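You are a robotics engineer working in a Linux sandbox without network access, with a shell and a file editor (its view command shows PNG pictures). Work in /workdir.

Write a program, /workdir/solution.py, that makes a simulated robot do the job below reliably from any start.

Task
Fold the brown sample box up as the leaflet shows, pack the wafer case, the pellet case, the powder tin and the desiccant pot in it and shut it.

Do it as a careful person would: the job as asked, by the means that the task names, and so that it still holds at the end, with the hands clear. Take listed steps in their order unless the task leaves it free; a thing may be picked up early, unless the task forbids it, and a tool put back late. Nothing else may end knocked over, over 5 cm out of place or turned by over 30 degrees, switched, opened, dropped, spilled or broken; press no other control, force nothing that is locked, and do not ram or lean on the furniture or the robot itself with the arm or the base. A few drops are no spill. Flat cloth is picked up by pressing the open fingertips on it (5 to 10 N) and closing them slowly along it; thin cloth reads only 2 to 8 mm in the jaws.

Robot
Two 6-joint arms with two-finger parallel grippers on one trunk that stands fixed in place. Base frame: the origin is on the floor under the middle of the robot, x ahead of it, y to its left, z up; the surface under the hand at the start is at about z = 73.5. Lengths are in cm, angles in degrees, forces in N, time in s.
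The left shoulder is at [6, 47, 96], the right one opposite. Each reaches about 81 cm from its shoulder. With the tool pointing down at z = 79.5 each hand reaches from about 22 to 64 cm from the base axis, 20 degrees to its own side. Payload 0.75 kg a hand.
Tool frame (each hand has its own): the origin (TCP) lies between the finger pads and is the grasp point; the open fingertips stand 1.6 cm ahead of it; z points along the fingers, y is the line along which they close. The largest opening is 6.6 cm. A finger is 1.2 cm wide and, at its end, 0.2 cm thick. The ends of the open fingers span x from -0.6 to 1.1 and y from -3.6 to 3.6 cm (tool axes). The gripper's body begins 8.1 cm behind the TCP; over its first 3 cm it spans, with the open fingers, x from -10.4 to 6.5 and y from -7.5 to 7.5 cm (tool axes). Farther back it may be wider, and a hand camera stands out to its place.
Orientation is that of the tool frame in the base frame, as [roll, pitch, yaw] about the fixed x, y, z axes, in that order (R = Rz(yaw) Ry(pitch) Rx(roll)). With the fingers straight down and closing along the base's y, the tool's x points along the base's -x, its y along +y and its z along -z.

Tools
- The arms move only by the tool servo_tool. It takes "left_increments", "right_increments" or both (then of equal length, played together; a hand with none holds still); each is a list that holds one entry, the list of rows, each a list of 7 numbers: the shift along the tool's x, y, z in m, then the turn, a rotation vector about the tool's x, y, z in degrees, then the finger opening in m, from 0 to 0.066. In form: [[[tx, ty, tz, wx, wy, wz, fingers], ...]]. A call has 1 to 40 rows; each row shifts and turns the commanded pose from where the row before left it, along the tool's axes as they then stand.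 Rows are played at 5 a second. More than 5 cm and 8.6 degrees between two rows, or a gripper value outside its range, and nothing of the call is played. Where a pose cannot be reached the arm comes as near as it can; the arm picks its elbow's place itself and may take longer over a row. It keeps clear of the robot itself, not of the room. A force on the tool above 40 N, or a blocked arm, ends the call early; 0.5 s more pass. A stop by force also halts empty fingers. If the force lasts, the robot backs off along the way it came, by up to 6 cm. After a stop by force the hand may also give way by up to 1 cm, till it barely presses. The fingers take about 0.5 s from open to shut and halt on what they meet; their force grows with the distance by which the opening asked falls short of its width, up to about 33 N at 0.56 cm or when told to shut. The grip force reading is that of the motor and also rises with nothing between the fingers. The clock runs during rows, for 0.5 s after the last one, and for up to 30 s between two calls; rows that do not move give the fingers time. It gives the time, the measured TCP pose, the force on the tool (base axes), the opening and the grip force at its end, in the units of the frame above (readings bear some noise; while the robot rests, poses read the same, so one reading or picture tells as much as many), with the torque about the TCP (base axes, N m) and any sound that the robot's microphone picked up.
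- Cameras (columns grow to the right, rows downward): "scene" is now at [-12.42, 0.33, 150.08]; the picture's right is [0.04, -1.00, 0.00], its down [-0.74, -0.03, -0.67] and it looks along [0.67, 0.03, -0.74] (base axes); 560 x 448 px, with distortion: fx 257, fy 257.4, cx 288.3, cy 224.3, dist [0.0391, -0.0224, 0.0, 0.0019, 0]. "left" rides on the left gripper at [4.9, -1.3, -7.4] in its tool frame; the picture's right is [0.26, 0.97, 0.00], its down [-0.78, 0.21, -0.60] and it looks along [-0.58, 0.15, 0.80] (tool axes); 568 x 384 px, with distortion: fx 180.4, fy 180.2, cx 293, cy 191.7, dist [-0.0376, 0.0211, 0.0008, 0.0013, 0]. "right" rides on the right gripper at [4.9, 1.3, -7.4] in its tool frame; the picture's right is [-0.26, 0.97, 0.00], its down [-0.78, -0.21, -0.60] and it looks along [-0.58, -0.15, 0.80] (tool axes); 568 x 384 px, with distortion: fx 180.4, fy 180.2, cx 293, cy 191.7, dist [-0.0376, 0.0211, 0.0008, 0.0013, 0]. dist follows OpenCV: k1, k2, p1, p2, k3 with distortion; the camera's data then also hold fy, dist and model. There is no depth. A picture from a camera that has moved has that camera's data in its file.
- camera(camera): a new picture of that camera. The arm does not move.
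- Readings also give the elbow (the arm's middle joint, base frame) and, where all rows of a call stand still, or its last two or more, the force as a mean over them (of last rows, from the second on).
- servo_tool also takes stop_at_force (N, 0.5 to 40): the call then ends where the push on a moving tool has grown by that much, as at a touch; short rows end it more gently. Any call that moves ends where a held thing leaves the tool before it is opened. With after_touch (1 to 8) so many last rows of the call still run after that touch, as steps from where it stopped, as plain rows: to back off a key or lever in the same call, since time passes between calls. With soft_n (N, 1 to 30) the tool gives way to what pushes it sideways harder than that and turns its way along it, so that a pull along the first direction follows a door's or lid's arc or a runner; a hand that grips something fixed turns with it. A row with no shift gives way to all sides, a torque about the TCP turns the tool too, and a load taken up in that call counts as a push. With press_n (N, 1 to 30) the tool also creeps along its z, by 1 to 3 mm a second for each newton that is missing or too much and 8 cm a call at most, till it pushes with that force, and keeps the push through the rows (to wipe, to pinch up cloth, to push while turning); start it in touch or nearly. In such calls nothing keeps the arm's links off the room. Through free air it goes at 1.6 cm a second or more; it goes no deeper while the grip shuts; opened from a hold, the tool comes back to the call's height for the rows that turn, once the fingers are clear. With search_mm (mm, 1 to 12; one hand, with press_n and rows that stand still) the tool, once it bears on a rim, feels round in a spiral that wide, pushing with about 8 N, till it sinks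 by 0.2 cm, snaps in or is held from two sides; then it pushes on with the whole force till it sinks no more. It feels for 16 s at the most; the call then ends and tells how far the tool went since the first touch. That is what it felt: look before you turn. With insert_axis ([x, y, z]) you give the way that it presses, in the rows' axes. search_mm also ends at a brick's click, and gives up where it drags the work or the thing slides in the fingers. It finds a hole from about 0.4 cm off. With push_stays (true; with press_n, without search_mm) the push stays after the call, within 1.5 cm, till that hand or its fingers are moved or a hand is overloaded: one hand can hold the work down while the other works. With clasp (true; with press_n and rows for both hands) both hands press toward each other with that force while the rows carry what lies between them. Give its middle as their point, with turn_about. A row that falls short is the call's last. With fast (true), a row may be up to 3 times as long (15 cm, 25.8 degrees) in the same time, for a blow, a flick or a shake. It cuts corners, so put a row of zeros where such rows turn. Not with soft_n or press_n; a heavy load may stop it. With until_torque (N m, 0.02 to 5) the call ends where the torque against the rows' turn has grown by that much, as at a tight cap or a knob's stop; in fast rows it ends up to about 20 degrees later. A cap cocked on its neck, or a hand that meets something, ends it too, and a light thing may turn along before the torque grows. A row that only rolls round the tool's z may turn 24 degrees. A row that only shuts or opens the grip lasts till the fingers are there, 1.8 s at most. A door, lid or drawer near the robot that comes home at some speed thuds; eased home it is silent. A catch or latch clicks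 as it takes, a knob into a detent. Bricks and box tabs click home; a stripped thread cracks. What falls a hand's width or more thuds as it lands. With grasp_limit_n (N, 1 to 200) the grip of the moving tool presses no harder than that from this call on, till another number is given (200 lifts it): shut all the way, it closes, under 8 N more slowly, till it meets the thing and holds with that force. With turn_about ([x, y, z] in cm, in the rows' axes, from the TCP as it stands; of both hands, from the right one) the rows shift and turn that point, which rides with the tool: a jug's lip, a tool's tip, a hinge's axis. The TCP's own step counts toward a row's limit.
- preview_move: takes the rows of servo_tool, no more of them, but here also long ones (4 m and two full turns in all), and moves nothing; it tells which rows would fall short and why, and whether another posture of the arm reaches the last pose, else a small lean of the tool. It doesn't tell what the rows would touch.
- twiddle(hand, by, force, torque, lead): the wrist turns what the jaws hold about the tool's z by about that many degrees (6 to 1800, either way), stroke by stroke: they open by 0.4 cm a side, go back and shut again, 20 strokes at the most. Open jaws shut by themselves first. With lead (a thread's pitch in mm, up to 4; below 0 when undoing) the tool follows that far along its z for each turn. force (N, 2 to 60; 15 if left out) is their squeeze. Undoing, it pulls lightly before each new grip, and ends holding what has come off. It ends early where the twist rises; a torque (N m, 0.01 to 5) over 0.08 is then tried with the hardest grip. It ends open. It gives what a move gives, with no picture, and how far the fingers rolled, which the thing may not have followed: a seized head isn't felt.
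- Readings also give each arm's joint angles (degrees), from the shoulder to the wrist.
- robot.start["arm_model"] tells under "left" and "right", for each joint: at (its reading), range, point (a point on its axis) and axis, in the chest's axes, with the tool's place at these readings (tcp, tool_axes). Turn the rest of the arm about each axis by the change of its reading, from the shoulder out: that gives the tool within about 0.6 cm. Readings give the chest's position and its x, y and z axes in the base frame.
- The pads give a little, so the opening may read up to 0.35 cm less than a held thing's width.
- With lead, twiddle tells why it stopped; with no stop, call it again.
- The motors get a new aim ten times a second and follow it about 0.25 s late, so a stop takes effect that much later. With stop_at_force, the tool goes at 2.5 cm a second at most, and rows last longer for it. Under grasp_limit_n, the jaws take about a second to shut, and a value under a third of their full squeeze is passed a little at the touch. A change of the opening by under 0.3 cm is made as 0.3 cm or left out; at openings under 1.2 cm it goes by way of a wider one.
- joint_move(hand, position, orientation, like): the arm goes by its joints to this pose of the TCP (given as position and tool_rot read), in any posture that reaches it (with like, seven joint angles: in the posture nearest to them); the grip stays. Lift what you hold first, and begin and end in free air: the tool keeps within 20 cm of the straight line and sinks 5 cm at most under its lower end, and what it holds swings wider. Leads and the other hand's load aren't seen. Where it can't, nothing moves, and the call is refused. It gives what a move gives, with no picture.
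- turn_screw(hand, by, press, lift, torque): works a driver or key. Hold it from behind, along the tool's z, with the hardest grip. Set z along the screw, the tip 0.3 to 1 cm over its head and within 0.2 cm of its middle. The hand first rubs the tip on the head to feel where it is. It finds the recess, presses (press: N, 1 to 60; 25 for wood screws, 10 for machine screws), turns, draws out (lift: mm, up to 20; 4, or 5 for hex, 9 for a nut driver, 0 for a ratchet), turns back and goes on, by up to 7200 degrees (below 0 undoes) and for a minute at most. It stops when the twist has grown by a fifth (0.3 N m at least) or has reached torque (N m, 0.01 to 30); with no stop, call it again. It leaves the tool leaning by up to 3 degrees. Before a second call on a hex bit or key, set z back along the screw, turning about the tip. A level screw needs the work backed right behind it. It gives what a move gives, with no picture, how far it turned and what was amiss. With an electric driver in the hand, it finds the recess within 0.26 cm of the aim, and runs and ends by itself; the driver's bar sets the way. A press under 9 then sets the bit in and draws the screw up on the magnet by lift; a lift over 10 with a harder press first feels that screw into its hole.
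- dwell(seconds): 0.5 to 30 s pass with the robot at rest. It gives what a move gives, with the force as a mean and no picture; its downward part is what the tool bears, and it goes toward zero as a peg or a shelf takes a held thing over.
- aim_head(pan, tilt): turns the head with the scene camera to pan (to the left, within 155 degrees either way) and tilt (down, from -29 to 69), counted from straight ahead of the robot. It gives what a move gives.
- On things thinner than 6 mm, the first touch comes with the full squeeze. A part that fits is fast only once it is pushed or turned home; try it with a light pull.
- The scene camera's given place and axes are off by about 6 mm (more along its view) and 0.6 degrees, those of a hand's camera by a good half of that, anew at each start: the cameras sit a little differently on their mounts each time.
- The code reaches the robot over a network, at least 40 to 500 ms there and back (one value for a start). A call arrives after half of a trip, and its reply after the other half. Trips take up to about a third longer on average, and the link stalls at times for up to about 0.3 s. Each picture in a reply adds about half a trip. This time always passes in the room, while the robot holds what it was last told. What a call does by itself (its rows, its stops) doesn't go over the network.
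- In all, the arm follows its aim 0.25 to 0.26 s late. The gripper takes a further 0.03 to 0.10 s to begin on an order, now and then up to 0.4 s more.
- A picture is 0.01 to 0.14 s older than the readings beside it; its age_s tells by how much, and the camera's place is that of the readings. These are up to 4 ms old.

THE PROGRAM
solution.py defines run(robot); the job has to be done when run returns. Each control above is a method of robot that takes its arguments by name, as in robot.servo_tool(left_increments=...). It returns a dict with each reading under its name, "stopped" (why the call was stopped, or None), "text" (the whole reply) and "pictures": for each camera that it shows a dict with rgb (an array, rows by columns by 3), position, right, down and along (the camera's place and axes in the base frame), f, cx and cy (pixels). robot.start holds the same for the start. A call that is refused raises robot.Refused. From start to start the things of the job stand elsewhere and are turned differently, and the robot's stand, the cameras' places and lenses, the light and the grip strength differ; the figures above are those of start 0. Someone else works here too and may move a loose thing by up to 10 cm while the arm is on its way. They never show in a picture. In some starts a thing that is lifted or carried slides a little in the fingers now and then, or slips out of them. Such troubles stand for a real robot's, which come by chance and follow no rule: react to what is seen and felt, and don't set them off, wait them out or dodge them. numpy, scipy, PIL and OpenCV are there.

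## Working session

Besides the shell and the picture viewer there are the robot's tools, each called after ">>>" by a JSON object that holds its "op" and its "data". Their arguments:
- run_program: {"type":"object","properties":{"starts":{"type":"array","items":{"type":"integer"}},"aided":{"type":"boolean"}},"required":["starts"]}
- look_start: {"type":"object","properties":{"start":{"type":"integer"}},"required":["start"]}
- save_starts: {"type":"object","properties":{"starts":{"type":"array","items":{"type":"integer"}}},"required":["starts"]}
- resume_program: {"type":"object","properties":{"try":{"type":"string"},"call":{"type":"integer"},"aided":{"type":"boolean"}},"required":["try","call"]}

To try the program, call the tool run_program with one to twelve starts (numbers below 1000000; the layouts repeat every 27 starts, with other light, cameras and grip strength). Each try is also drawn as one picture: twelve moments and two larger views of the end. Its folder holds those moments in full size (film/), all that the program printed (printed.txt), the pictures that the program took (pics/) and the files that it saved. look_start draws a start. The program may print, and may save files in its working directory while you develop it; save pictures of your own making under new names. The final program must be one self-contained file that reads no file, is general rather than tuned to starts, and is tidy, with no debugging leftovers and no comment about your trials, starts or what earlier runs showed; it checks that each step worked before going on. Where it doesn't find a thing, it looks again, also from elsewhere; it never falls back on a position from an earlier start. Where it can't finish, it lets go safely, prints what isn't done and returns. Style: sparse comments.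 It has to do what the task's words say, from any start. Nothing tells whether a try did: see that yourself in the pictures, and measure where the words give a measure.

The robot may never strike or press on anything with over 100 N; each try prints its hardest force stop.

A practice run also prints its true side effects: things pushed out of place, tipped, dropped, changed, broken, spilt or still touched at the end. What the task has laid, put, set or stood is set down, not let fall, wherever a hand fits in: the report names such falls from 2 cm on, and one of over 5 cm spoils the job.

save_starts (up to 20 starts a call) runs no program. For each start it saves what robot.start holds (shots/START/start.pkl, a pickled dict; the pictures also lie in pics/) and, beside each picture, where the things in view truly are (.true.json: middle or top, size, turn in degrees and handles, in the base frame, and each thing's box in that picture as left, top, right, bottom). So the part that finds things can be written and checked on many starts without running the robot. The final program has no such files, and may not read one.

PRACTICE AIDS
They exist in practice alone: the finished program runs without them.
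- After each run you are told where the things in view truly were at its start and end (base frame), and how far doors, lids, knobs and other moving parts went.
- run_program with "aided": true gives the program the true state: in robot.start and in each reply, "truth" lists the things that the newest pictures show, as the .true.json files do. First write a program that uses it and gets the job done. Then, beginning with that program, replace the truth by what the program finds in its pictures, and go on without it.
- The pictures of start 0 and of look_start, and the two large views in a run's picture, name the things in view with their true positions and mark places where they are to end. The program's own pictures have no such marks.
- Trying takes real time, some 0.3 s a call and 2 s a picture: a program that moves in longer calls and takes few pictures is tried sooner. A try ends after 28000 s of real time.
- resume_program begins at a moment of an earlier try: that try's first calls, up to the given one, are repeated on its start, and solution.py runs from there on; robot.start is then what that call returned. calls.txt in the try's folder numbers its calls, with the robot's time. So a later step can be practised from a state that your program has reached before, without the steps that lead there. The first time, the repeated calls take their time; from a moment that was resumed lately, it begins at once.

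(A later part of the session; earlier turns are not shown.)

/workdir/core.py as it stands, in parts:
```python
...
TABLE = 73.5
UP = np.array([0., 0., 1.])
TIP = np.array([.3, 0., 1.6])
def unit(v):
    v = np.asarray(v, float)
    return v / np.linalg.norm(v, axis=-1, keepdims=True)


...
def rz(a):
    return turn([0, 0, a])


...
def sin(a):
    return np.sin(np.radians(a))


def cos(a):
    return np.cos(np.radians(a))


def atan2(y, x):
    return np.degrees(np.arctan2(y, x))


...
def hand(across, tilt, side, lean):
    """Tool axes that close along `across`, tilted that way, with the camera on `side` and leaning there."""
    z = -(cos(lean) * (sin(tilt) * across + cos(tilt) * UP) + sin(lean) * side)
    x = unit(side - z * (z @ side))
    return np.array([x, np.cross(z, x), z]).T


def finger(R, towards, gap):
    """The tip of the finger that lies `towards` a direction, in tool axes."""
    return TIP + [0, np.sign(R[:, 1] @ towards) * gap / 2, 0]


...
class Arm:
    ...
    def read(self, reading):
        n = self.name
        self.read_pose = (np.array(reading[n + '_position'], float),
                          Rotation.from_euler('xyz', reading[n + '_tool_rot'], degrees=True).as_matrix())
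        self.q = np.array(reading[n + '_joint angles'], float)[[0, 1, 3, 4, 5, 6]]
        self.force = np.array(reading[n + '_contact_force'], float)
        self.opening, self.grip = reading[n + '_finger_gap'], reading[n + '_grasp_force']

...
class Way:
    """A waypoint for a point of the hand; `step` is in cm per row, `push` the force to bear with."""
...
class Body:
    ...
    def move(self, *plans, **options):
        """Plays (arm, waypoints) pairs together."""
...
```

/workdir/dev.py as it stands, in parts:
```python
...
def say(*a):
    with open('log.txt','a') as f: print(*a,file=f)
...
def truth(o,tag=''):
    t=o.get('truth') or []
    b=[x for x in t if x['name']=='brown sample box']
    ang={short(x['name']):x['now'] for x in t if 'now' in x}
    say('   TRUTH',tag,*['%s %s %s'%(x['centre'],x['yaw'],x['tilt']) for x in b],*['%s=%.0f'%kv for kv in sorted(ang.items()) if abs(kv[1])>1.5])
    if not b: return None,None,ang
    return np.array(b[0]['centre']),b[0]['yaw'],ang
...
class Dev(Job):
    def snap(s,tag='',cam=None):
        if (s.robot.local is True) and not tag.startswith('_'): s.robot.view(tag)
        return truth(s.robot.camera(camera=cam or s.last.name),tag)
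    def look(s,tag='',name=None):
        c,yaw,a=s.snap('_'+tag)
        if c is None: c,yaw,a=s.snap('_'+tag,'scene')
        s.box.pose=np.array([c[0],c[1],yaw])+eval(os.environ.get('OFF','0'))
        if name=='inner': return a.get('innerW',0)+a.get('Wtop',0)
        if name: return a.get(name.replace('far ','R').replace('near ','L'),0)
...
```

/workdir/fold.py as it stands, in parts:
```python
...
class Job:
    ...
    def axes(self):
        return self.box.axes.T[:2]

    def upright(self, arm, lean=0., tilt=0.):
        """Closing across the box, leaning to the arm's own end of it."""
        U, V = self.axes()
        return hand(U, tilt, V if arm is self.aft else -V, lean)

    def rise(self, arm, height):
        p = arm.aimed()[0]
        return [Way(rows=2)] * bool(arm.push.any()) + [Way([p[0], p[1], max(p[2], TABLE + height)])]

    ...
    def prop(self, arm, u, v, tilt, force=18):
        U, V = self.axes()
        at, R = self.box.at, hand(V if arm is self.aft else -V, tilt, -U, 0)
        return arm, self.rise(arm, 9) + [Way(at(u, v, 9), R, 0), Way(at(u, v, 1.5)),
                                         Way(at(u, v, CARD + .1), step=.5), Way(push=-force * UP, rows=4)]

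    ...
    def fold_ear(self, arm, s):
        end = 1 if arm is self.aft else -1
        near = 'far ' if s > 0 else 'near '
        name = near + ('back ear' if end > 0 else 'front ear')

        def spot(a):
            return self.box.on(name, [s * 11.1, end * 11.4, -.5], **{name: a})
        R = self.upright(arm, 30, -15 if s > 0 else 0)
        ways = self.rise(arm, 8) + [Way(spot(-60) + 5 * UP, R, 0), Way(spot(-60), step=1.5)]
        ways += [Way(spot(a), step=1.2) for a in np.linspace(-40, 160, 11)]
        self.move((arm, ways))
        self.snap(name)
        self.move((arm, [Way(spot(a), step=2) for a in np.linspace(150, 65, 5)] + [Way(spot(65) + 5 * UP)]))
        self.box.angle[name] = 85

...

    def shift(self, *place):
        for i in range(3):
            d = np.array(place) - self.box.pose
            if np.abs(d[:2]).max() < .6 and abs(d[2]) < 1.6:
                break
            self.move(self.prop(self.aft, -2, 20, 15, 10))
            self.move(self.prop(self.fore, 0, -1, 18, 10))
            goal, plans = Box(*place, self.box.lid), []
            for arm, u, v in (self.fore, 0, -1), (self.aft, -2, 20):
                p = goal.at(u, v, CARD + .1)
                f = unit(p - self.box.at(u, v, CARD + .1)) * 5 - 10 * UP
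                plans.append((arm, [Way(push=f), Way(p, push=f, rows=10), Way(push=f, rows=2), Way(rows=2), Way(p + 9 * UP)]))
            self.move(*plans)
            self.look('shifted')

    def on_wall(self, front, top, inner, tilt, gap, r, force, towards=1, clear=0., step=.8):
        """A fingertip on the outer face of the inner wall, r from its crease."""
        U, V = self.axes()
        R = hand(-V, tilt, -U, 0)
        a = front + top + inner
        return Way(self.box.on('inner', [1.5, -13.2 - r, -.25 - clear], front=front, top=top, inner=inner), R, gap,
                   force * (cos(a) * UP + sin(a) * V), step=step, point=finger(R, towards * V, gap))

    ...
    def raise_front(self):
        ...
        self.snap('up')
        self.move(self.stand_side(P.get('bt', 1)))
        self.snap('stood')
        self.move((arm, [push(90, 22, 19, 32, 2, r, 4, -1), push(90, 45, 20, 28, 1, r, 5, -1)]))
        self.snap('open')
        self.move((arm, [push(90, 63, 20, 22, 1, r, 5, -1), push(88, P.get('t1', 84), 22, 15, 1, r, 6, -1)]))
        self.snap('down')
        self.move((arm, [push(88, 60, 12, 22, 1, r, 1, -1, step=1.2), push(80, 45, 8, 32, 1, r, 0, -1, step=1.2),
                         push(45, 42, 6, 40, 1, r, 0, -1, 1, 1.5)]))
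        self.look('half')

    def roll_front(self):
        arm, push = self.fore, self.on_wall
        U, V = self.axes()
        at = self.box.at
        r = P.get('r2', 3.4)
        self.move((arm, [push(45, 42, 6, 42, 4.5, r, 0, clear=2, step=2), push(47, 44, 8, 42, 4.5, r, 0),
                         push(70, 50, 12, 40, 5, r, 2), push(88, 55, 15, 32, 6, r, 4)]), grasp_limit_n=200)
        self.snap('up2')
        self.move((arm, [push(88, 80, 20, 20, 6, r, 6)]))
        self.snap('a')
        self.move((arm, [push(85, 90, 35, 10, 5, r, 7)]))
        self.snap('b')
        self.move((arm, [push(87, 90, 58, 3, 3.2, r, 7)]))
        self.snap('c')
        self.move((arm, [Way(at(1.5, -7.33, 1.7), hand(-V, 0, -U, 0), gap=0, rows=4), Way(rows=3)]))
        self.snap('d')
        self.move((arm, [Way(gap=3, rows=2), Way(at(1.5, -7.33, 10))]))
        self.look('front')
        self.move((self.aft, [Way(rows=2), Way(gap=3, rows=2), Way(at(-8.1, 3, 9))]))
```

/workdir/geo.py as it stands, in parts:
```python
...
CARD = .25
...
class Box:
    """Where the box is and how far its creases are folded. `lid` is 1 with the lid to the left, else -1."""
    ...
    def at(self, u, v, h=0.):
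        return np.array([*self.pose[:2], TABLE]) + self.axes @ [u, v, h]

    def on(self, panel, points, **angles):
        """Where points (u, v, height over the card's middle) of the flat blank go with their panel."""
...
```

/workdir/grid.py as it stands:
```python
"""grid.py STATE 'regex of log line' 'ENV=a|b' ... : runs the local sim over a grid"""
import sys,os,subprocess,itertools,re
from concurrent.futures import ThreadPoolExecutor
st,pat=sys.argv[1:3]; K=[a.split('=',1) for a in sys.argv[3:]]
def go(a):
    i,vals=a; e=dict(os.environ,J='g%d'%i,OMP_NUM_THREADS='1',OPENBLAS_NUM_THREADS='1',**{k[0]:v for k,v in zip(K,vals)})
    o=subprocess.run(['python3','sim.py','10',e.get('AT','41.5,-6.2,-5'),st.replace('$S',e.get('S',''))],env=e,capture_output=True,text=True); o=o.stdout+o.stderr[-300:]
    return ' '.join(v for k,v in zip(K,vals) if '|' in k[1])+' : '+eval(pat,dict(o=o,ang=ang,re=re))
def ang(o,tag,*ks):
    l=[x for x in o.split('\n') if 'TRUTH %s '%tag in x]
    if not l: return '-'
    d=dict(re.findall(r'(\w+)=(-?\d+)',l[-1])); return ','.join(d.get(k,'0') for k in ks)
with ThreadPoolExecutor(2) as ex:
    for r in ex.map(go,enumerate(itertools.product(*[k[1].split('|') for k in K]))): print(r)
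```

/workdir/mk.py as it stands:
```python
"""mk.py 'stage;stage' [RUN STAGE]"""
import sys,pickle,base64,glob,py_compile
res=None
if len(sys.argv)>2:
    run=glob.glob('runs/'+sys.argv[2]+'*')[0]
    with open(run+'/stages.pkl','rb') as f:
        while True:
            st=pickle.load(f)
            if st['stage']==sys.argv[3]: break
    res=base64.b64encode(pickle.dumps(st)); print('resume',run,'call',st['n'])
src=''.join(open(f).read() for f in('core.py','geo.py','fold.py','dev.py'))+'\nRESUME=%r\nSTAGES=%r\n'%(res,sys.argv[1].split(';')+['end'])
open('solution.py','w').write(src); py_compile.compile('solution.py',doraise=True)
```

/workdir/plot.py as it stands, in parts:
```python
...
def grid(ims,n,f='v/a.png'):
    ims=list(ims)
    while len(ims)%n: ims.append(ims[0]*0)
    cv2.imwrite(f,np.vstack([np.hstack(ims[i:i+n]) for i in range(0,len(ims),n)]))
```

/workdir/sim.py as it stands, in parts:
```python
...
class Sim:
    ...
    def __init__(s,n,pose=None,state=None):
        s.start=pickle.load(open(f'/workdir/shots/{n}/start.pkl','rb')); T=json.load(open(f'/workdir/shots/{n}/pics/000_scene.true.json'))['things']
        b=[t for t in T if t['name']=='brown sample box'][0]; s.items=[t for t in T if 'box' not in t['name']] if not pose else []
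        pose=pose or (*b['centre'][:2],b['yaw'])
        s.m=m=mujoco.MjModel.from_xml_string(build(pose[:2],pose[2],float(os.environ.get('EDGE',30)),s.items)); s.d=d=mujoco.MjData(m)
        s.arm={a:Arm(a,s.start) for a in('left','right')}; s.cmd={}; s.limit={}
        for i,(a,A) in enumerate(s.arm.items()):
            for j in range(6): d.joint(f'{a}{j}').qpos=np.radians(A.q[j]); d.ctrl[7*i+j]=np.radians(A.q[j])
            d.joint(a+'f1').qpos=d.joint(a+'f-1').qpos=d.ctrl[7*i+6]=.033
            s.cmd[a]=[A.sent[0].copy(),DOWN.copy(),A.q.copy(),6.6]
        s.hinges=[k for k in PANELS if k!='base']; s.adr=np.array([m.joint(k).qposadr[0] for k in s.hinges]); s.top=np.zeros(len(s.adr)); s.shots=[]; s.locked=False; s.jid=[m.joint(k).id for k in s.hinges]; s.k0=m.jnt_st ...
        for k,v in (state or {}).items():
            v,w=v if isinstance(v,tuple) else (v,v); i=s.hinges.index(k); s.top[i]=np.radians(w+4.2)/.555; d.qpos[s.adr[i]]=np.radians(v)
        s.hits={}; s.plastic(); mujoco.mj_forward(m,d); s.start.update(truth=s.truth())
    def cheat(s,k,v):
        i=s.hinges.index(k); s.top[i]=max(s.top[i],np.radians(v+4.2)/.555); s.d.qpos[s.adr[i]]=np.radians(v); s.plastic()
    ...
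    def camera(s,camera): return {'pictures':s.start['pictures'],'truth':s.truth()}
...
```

```bash
cd /workdir && sed -i 's/at(1\.5, /at(3.5, /g; s/\[1\.5, -13.2 - r/[3.5, -13.2 - r/' fold.py && python3 - <<'E'
s=open('/workdir/fold.py').read()
s=s.replace("push(47, 44, 8, 42, 4.5, r, 0),\n                         push(70, 50, 12, 40, 5, r, 2), push(88","push(47, 44, 8, 42, 4.5, r, 0)]))\n        self.snap('t')\n        self.move((arm, [push(70, 50, 12, 40, 5, r, 2)]))\n        self.snap('t2')\n        self.move((arm, [push(88")
open('/tmp/fold_t.py','w').write(s)
E
cp fold.py /tmp/fold_k.py; cp /tmp/fold_t.py fold.py; python3 mk.py 'raise_front();roll_front()'; cp /tmp/fold_k.py fold.py
EYES='[-50,-5,10],' LOOK='0,-5,2' P=pinch=0 python3 sim.py 10 42.8,-6.3,-4 'st((67,76),near_side=(68,80))' | cut -c1-130 | sed 's/[LR]bear=[0-9]* //g' | tail -14
```

```text
   TRUTH open [42.9, -6.0, 73.6] -2.4 0 Lfear=90 Lside=88 Rfear=104 Rside=72 Wtop=33 fW=91 innerW=30
   TRUTH down [42.9, -6.0, 73.6] -2.2 0 Lfear=91 Lside=88 Rfear=111 Rside=81 Wtop=34 fW=91 innerW=60
   TRUTH _half [42.9, -6.0, 73.6] -2.1 0 Lfear=83 Lside=88 Rfear=80 Rside=75 Wtop=13 fW=43 innerW=28
# STAGE roll_front() call 13
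   TRUTH t [42.9, -6.1, 73.6] -2.2 0 Lfear=82 Lside=88 Rfear=79 Rside=74 Wtop=11 fW=38 innerW=26
   TRUTH t2 [42.9, -6.0, 73.6] -1.9 0 Lfear=85 Lside=88 Rfear=79 Rside=73 Wtop=11 fW=51 innerW=25
   TRUTH up2 [43.1, -5.7, 73.6] -0.4 0 Lfear=86 Lside=89 Rfear=78 Rside=72 Wtop=11 fW=53 innerW=25
   TRUTH a [43.1, -5.7, 73.6] -0.5 0 Lfear=85 Lside=89 Rfear=78 Rside=72 Wtop=11 fW=49 innerW=24
   TRUTH b [43.1, -5.7, 73.6] -0.6 0 Lfear=85 Lside=89 Rfear=78 Rside=72 Wtop=10 fW=47 innerW=24
   TRUTH c [43.1, -5.7, 73.6] -0.6 0 Lfear=85 Lside=89 Rfear=78 Rside=71 Wtop=11 fW=52 innerW=24
   TRUTH d [42.9, -6.0, 73.6] -1.9 0 Lfear=89 Lside=88 Rfear=87 Rside=67 fW=86 innerW=16
   TRUTH _front [42.9, -5.9, 73.6] -1.8 0 Lfear=84 Lside=88 Rfear=80 Rside=68 Wtop=13 fW=45 innerW=26
# STAGE end call 30
END 39.19999999999934
```

View /workdir/v/a.jpg

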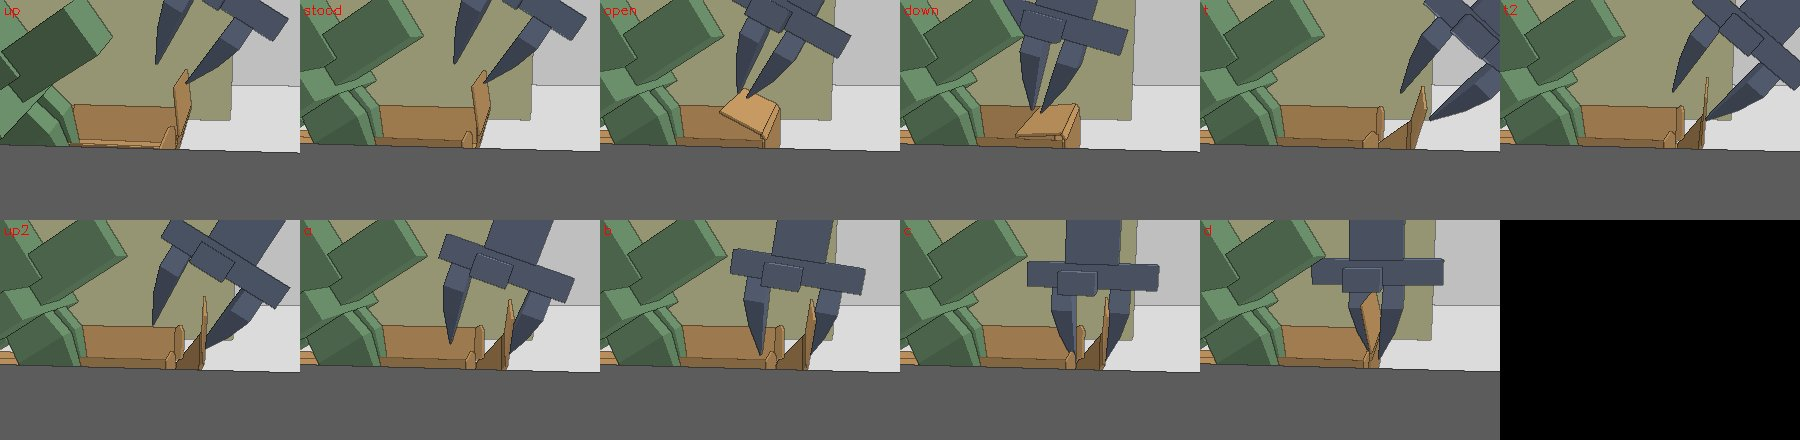

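```bash
cd /workdir && python3 - <<'E'
s=open('fold.py').read()
s=s.replace("push(45, 42, 6, 40, 1, r, 0, -1, 1, 1.5)]))","push(45, 42, 6, 40, 1, r, 0, -1, 1, 1.5), Way(at(3.5, -17, 7))]))")
s=s.replace("[push(45, 42, 6, 42, 4.5, r, 0, clear=2, step=2), push(47, 44, 8, 42, 4.5, r, 0),","[push(40, 30, 10, 42, 4.5, r, 0, clear=2, step=2), push(47, 40, 10, 42, 4.5, r, 0),")
open('fold.py','w').write(s)
E
python3 mk.py 'raise_front();roll_front()'
cat > gf.sh <<'E'
python3 grid.py 'st($S)' "' '.join(ang(o,t,'fW','Wtop','innerW','Rfear','Rside') for t in('down','up2','a','b','c'))+(' CLICK' if 'CLICK' in o else '')+''.join(re.findall('FAILED.{50}',o)[:1])+''.join(re.findall(r'.\w+ \w+/\w+ \w+.: \d+',o)[:2])" "$@"
E
./gf.sh 'S=(67,76)|(70,81)' 'P=pinch=0|pinch=0,r2=3' 'MF=.5|.8' 'MU=.7'
```

```text
(67,76) pinch=0 .5 : 91,34,60,111,81 91,27,39,102,73 91,32,60,107,80 91,33,76,106,86 87,49,104,89,85 CLICK
(67,76) pinch=0 .8 : 91,32,62,110,80 91,26,40,102,73 91,31,61,107,80 91,32,77,105,86 87,49,104,89,85 CLICK
(67,76) pinch=0,r2=3 .5 : 91,34,60,111,81 91,27,38,102,73 91,34,56,107,79 91,35,69,107,85 87,50,100,89,85 CLICK
(67,76) pinch=0,r2=3 .8 : 91,32,62,110,80 91,26,40,102,73 91,33,57,107,79 91,35,69,107,85 87,50,100,89,85 CLICK
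(70,81) pinch=0 .5 : 91,32,76,99,83 87,28,48,93,77 91,30,71,98,81 87,44,89,89,84 87,48,104,89,85 CLICK
(70,81) pinch=0 .8 : 91,31,75,99,83 86,28,48,92,77 91,30,71,98,81 87,44,89,89,84 87,50,103,89,85 CLICK
(70,81) pinch=0,r2=3 .5 : 91,32,76,99,83 88,27,47,93,77 91,31,69,97,81 87,45,87,89,84 87,49,101,89,85 CLICK
(70,81) pinch=0,r2=3 .8 : 91,31,75,99,83 87,27,47,92,77 91,31,69,98,81 87,46,87,89,84 87,51,101,89,85 CLICK
```

```bash
cd /workdir && python3 - <<'E'
s=open('fold.py').read()
a=s.index("    def shift(self"); b=s.index("    def on_wall(")
s=s[:a]+'''    def part(self, fore=-12, aft=22, height=12):
        U, V = self.axes()
        self.move(*[(arm, self.rise(arm, height) + [Way(self.box.at(0, v, height), hand(side, 22, -U, 0))])
                    for arm, v, side in ((self.fore, fore, -V), (self.aft, aft, V))])

    def shift(self, *place):
        for i in range(3):
            d = np.array(place) - self.box.pose
            if np.abs(d[:2]).max() < .6 and abs(d[2]) < 1.6:
                break
            self.part(-3, 20, 10)
            self.move(self.prop(self.aft, 0, 20, 15, 10), self.prop(self.fore, 0, -1, 18, 10))
            goal, plans = Box(*place, self.box.lid), []
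            for arm, u, v in (self.fore, 0, -1), (self.aft, 0, 20):
                p = goal.at(u, v, CARD + .1)
                f = unit(p - self.box.at(u, v, CARD + .1)) * 5 - 10 * UP
                plans.append((arm, [Way(push=f), Way(p, push=f, rows=10), Way(push=f, rows=2), Way(rows=2), Way(p + 9 * UP)]))
            self.move(*plans)
            self.look('shifted')

'''+s[b:]+'''
    def pack(self, name):
        width, u, v = {'wafer case': (4.6, -2.8, 3.2), 'pellet case': (3.6, 3.2, 3.2), 'powder tin': (4.4, -2.8, -2.3),
                       'desiccant pot': (3.6, 3.2, -2.3)}[name]
        p, yaw = self.find(name)
        arm = self.body.left if p[1] > 0 else self.body.right
        U, V = self.axes()
        lean = 18 if arm is self.aft else 10
        R = self.upright(arm, lean)
        want = atan2(*(arm.shoulder - p)[1::-1]) - atan2(R[1, 0], R[0, 0])
        if 'case' in name:
            step = 90 if name == 'wafer case' else 180
            base = yaw + 90 - self.box.pose[2]
            want = base + np.round((want - base) / step) * step
        S = rz(want) @ R
        low = .45 + .45 * sin(lean)
        point = TIP - [0, 0, .7]
        spot = np.array([p[0], p[1], TABLE + low + .7])
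        self.move((arm, self.rise(arm, 12) + [Way(spot + 11 * UP, S, 6.6, point=point), Way(spot + 3 * UP, point=point),
                                              Way(spot, step=1, point=point), Way(rows=1, point=point),
                                              Way(gap=width - 1.5, rows=4, point=point), Way(rows=2, point=point),
                                              Way(spot + 11 * UP, point=point)]), grasp_limit_n=12)
        self.snap('picked')
        goal = self.box.at(u, v, CARD + low + .7)
        self.move((arm, [Way(goal + 10 * UP, R, point=point), Way(goal + 5 * UP, point=point), Way(goal + UP, step=1.5, point=point),
                         Way(goal, push=-3 * UP, step=.4, point=point), Way(push=-3 * UP, rows=1, point=point)]))
        self.move((arm, [Way(gap=arm.opening + .8, rows=2, point=point), Way(goal + 6 * UP, step=1.5, point=point),
                         Way(goal + 11 * UP + (12 if arm is self.aft else -12) * V, point=point)]))
        self.look('packed')

    def on_lid(self, back, lid, tilt, gap, r, force, clear=0., step=1.2):
        """The lower fingertip on the outer face of the lid, r from its crease."""
        U, V = self.axes()
        R, a = hand(V, tilt, -U, 0), back + lid
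        return Way(self.box.on('lid', [0, 12.4 + r, -.25 - clear], back=back, lid=lid), R, gap,
                   force * (cos(a) * UP - sin(a) * V), step=step, point=finger(R, V, gap))

    def raise_back(self):
        U, V = self.axes()
        at, arm, push = self.box.at, self.aft, self.on_lid
        self.part()
        R = hand(-V, -3, -U, 0)
        self.move((self.fore, [Way(at(0, -7.33, 8), R, 2.6), Way(at(0, -7.33, 2.2), step=1.5), Way(gap=0, rows=4), Way(rows=2),
                               Way(at(0, -7.33, 2), push=-15 * UP, rows=4)]), grasp_limit_n=30)
        R = self.upright(arm, 10, 4)

        def spot(a):
            return self.box.on('near wing', [-9.4, 21.5, 0], back=.78 * a, lid=.22 * a, **{'near wing': 93})
        self.move((arm, [Way(spot(0) + 6 * UP, R, 3), Way(spot(0), step=1.5), Way(gap=0, rows=4), Way(rows=2)] +
                   [Way(spot(a), R=self.upright(arm, 10 - a / 2, 4), push=1.5 * UP, step=1) for a in (10, 25, 40, 52)]), grasp_limit_n=8)
        self.snap('lifted')
        self.move((arm, [Way(spot(22), self.upright(arm, 0, 4), step=1.5), Way(gap=3, rows=2), Way(spot(22) + 7 * UP - 2 * V)]))
        self.look('ajar')
        self.move((arm, [Way(at(0, 29, 15), hand(V, 35, -U, 0), 6.6), push(8, 2, 40, 6.6, 17, 0, step=3), push(8, 2, 40, 6.6, 13, 0)] +
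                   [push(*a, 40, 6.6, 13, 1) for a in ((20, 6), (35, 10), (55, 12), (75, 13), (89, 16))]), grasp_limit_n=200)
        self.snap('back up')
        self.move((arm, [push(70, 12, 40, 6.6, 13, 0, step=2), push(45, 6, 40, 6.6, 13, 0, step=2), push(38, 4, 40, 6.6, 13, 0, 1.5, 2)]))
        self.look('back')

    def shut_lid(self):
        U, V = self.axes()
        at, arm, push = self.box.at, self.aft, self.on_lid
        R = hand(-V, 46, -U, 0)
        self.move((self.fore, [Way(rows=2), Way(gap=2.6, rows=2), Way(at(0, -7.33, 8)), Way(at(0, -7, 7.5), R, 0),
                               Way(at(0, -6.5, 6), step=1), Way(at(0, -6.5, 5.1), step=.4), Way(push=-16 * UP, rows=4)]))
        self.move((arm, [push(*a, 40, g, 12.5, 1.5) for *a, g in ((50, 8, 6.6), (70, 12, 6.6), (89, 18, 6), (90, 35, 3), (90, 50, 0))]))
        self.snap('over')
        self.move((arm, [push(90, 62, 40, 0, 11.5, 2), push(90, 72, 38, 0, 10.5, 2)]))
        self.snap('mouth')
        self.move((arm, [push(90, 81, 36, 0, 10, 3, step=.6)]))
        self.snap('entered')
        self.move((self.fore, [Way(rows=2), Way(at(0, -8.5, 6.5), step=.7), Way(at(0, -14, 9))]))
        self.move((arm, [push(90, 90, 32, 0, 10, 8, step=.5), push(90, 90, 32, 0, 10, 8)]))
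        self.snap('home')
        self.move((arm, [Way(rows=2), Way(at(0, 0, 12))]))
        self.look('shut')
'''
s=s.replace("for a in np.linspace(-40, 160, 11)]","for a in np.linspace(-40, 170, 11)]")
open('fold.py','w').write(s)
s=open('dev.py').read()
s=s.replace("    def cheat(s,k,v):","""    def find(s,name):
        t=[x for x in s.robot.camera(camera='scene')['truth'] if x['name']==name] or [x for x in s.robot.start['truth'] if x['name']==name]
        return np.array(t[0]['centre']),t[0]['yaw']
    def cheat(s,k,v):""")
s=s.replace("    if not b: return None","    if 'pack' in tag or 'pick' in tag or 'shut' in tag: say('   TRUTH',*['%s %s'%(x['name'][:3],np.round(x['centre'],1)) for x in t if x['name'][-4:] in('case',' tin',' pot')])\n    if not b: return None")
open('dev.py','w').write(s)
s=open('sim.py').read()
s=s.replace("if 'box' not in t['name']] if not pose else []","if 'box' not in t['name']] if not pose or os.environ.get('ITEMS') else []")
open('sim.py','w').write(s)
E
python3 mk.py "part();pack('wafer case');pack('pellet case');pack('powder tin');pack('desiccant pot');raise_back();shut_lid()"
ST='st(90,90,front=90,top=90,inner=90,near_back_ear=86,far_back_ear=86,near_wing=94,far_wing=94,flap=94)'
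ITEMS=1 NS=3 EYES='[-55,0,22],' LOOK='0,8,4' python3 sim.py 10 42,-4,0 "$ST" | cut -c1-150 | sed 's/[LR]fear=[0-9]* //g; s/Wtop=.* fW=[0-9]*//; s/innerW=[0-9]*//'
```

```text
   TRUTH  [42.0, -4.0, 73.6] 0.0 0 Lbear=86 Lside=90 Lwing=94 Rbear=86 Rside=90 Rwing=94  flap=94 
# STAGE part() call 0
2.1 r #  HITS {'CLICK': 0} aim [ 42. -16.  12.] err [-0. -0.  0.] rot [-0.  0. -0.] push [0. 0. 0.] F [ 2.  1. 10.] gap 6.6 -0.0
2.1 l #  HITS {'CLICK': 0} aim [42. 18. 12.] err [-0.  0.  0.] rot [0. 0. 0.] push [0. 0. 0.] F [ 2. -1. 10.] gap 6.6 -0.0
# STAGE pack('wafer case') call 1
   TRUTH picked [42.0, -4.0, 73.6] -0.0 0 Lbear=86 Lside=90 Lwing=94 Rbear=86 Rside=90 Rwing=94  flap=94 
   TRUTH waf [42.9 32.  85.4] pel [57.  41.1 74.4] pow [ 52.6 -29.8  74.5] des [ 44.6 -43.2  74.5]
   TRUTH _packed [42.0, -4.0, 73.6] 0.0 0 Lbear=86 Lside=90 Lwing=94 Rbear=86 Rside=90 Rwing=94  flap=94 
   TRUTH waf [39.1 -0.8 74.7] pel [57.  41.1 74.4] pow [ 52.6 -29.8  74.5] des [ 44.6 -43.2  74.5]
# STAGE pack('pellet case') call 7
   TRUTH picked [42.0, -4.0, 73.6] 0.0 0 Lbear=86 Lside=90 Lwing=94 Rbear=86 Rside=90 Rwing=94  flap=94 
   TRUTH waf [39.1 -0.8 74.7] pel [57.  41.1 85.4] pow [ 52.6 -29.8  74.5] des [ 44.6 -43.2  74.5]
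   TRUTH _packed [42.0, -4.1, 73.6] 0.0 0 Lbear=86 Lside=90 Lwing=94 Rbear=86 Rside=90 Rwing=94  flap=94 
   TRUTH waf [39.1 -0.8 74.7] pel [45.1 -0.8 74.7] pow [ 52.6 -29.8  74.5] des [ 44.6 -43.2  74.5]
# STAGE pack('powder tin') call 13
   TRUTH picked [42.0, -4.1, 73.6] 0.0 0 Lbear=86 Lside=90 Lwing=94 Rbear=86 Rside=90 Rwing=94  flap=94 
   TRUTH waf [39.1 -0.8 74.7] pel [45.1 -0.8 74.7] pow [ 52.1 -30.   85. ] des [ 44.6 -43.2  74.5]
   TRUTH _packed [41.9, -4.8, 73.6] 0.4 0 Lbear=86 Lside=90 Lwing=94 Rbear=86 Rside=90 Rwing=94  flap=94 
   TRUTH waf [39.  -1.5 74.7] pel [45.  -1.4 74.7] pow [39.2 -5.8 75.6] des [ 44.6 -43.2  74.5]
# STAGE pack('desiccant pot') call 19
   TRUTH picked [41.9, -4.8, 73.6] 0.4 0 Lbear=86 Lside=90 Lwing=94 Rbear=86 Rside=90 Rwing=94  flap=94 
   TRUTH waf [39.  -1.4 74.7] pel [45.  -1.4 74.7] pow [39.2 -5.8 75.6] des [ 45.1 -43.2  85.2]
   TRUTH _packed [41.9, -4.9, 73.6] 0.3 0 Lbear=86 Lside=90 Lwing=94 Rbear=86 Rside=90 Rwing=94  flap=94 
   TRUTH waf [39.  -1.5 74.7] pel [45.  -1.5 74.7] pow [39.3 -5.7 75.7] des [48.1 -6.1 75.5]
# STAGE raise_back() call 25
   TRUTH lifted [42.1, -4.8, 73.7] -0.2 0 Lbear=86 Lside=90 Lwing=90 Rbear=86 Rside=90 Rwing=94  flap=94 
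   TRUTH _ajar [42.1, -4.8, 73.6] -0.1 0 Lbear=86 Lside=90 Lwing=90 Rbear=86 Rside=90 Rwing=94  flap=94 
   TRUTH back up [42.1, -4.8, 73.6] 0.1 0 Lbear=89 Lside=90 Lwing=90 Rbear=89 Rside=90 Rwing=94  flap=94 
   TRUTH _back [42.1, -4.8, 73.6] 0.1 0 Lbear=86 Lside=90 Lwing=90 Rbear=86 Rside=90 Rwing=94  flap=94  
# STAGE shut_lid() call 36
   TRUTH over [42.0, -4.8, 73.6] 0.3 0 Lbear=89 Lside=90 Lwing=90 Rbear=89 Rside=90 Rwing=94  flap=94  l
   TRUTH mouth [42.0, -4.8, 73.6] 0.4 0 Lbear=89 Lside=90 Lwing=90 Rbear=89 Rside=90 Rwing=94  flap=95  
   TRUTH entered [42.0, -4.8, 73.6] 0.4 0 Lbear=89 Lside=90 Lwing=90 Rbear=89 Rside=90 Rwing=88  flap=98 
   TRUTH home [42.1, -5.0, 73.6] 0.5 0 Lbear=89 Lside=90 Lwing=90 Rbear=89 Rside=90 Rwing=89  flap=94  l
   TRUTH _shut [42.1, -5.1, 73.6] 0.5 0 Lbear=89 Lside=90 Lwing=90 Rbear=89 Rside=90 Rwing=89  flap=94  
   TRUTH waf [38.7 -1.2 74.7] pel [45.2 -2.  74.6] pow [39.4 -4.4 76. ] des [46.  -6.4 75.5]
# STAGE end call 48
END 109.50000000015879
```

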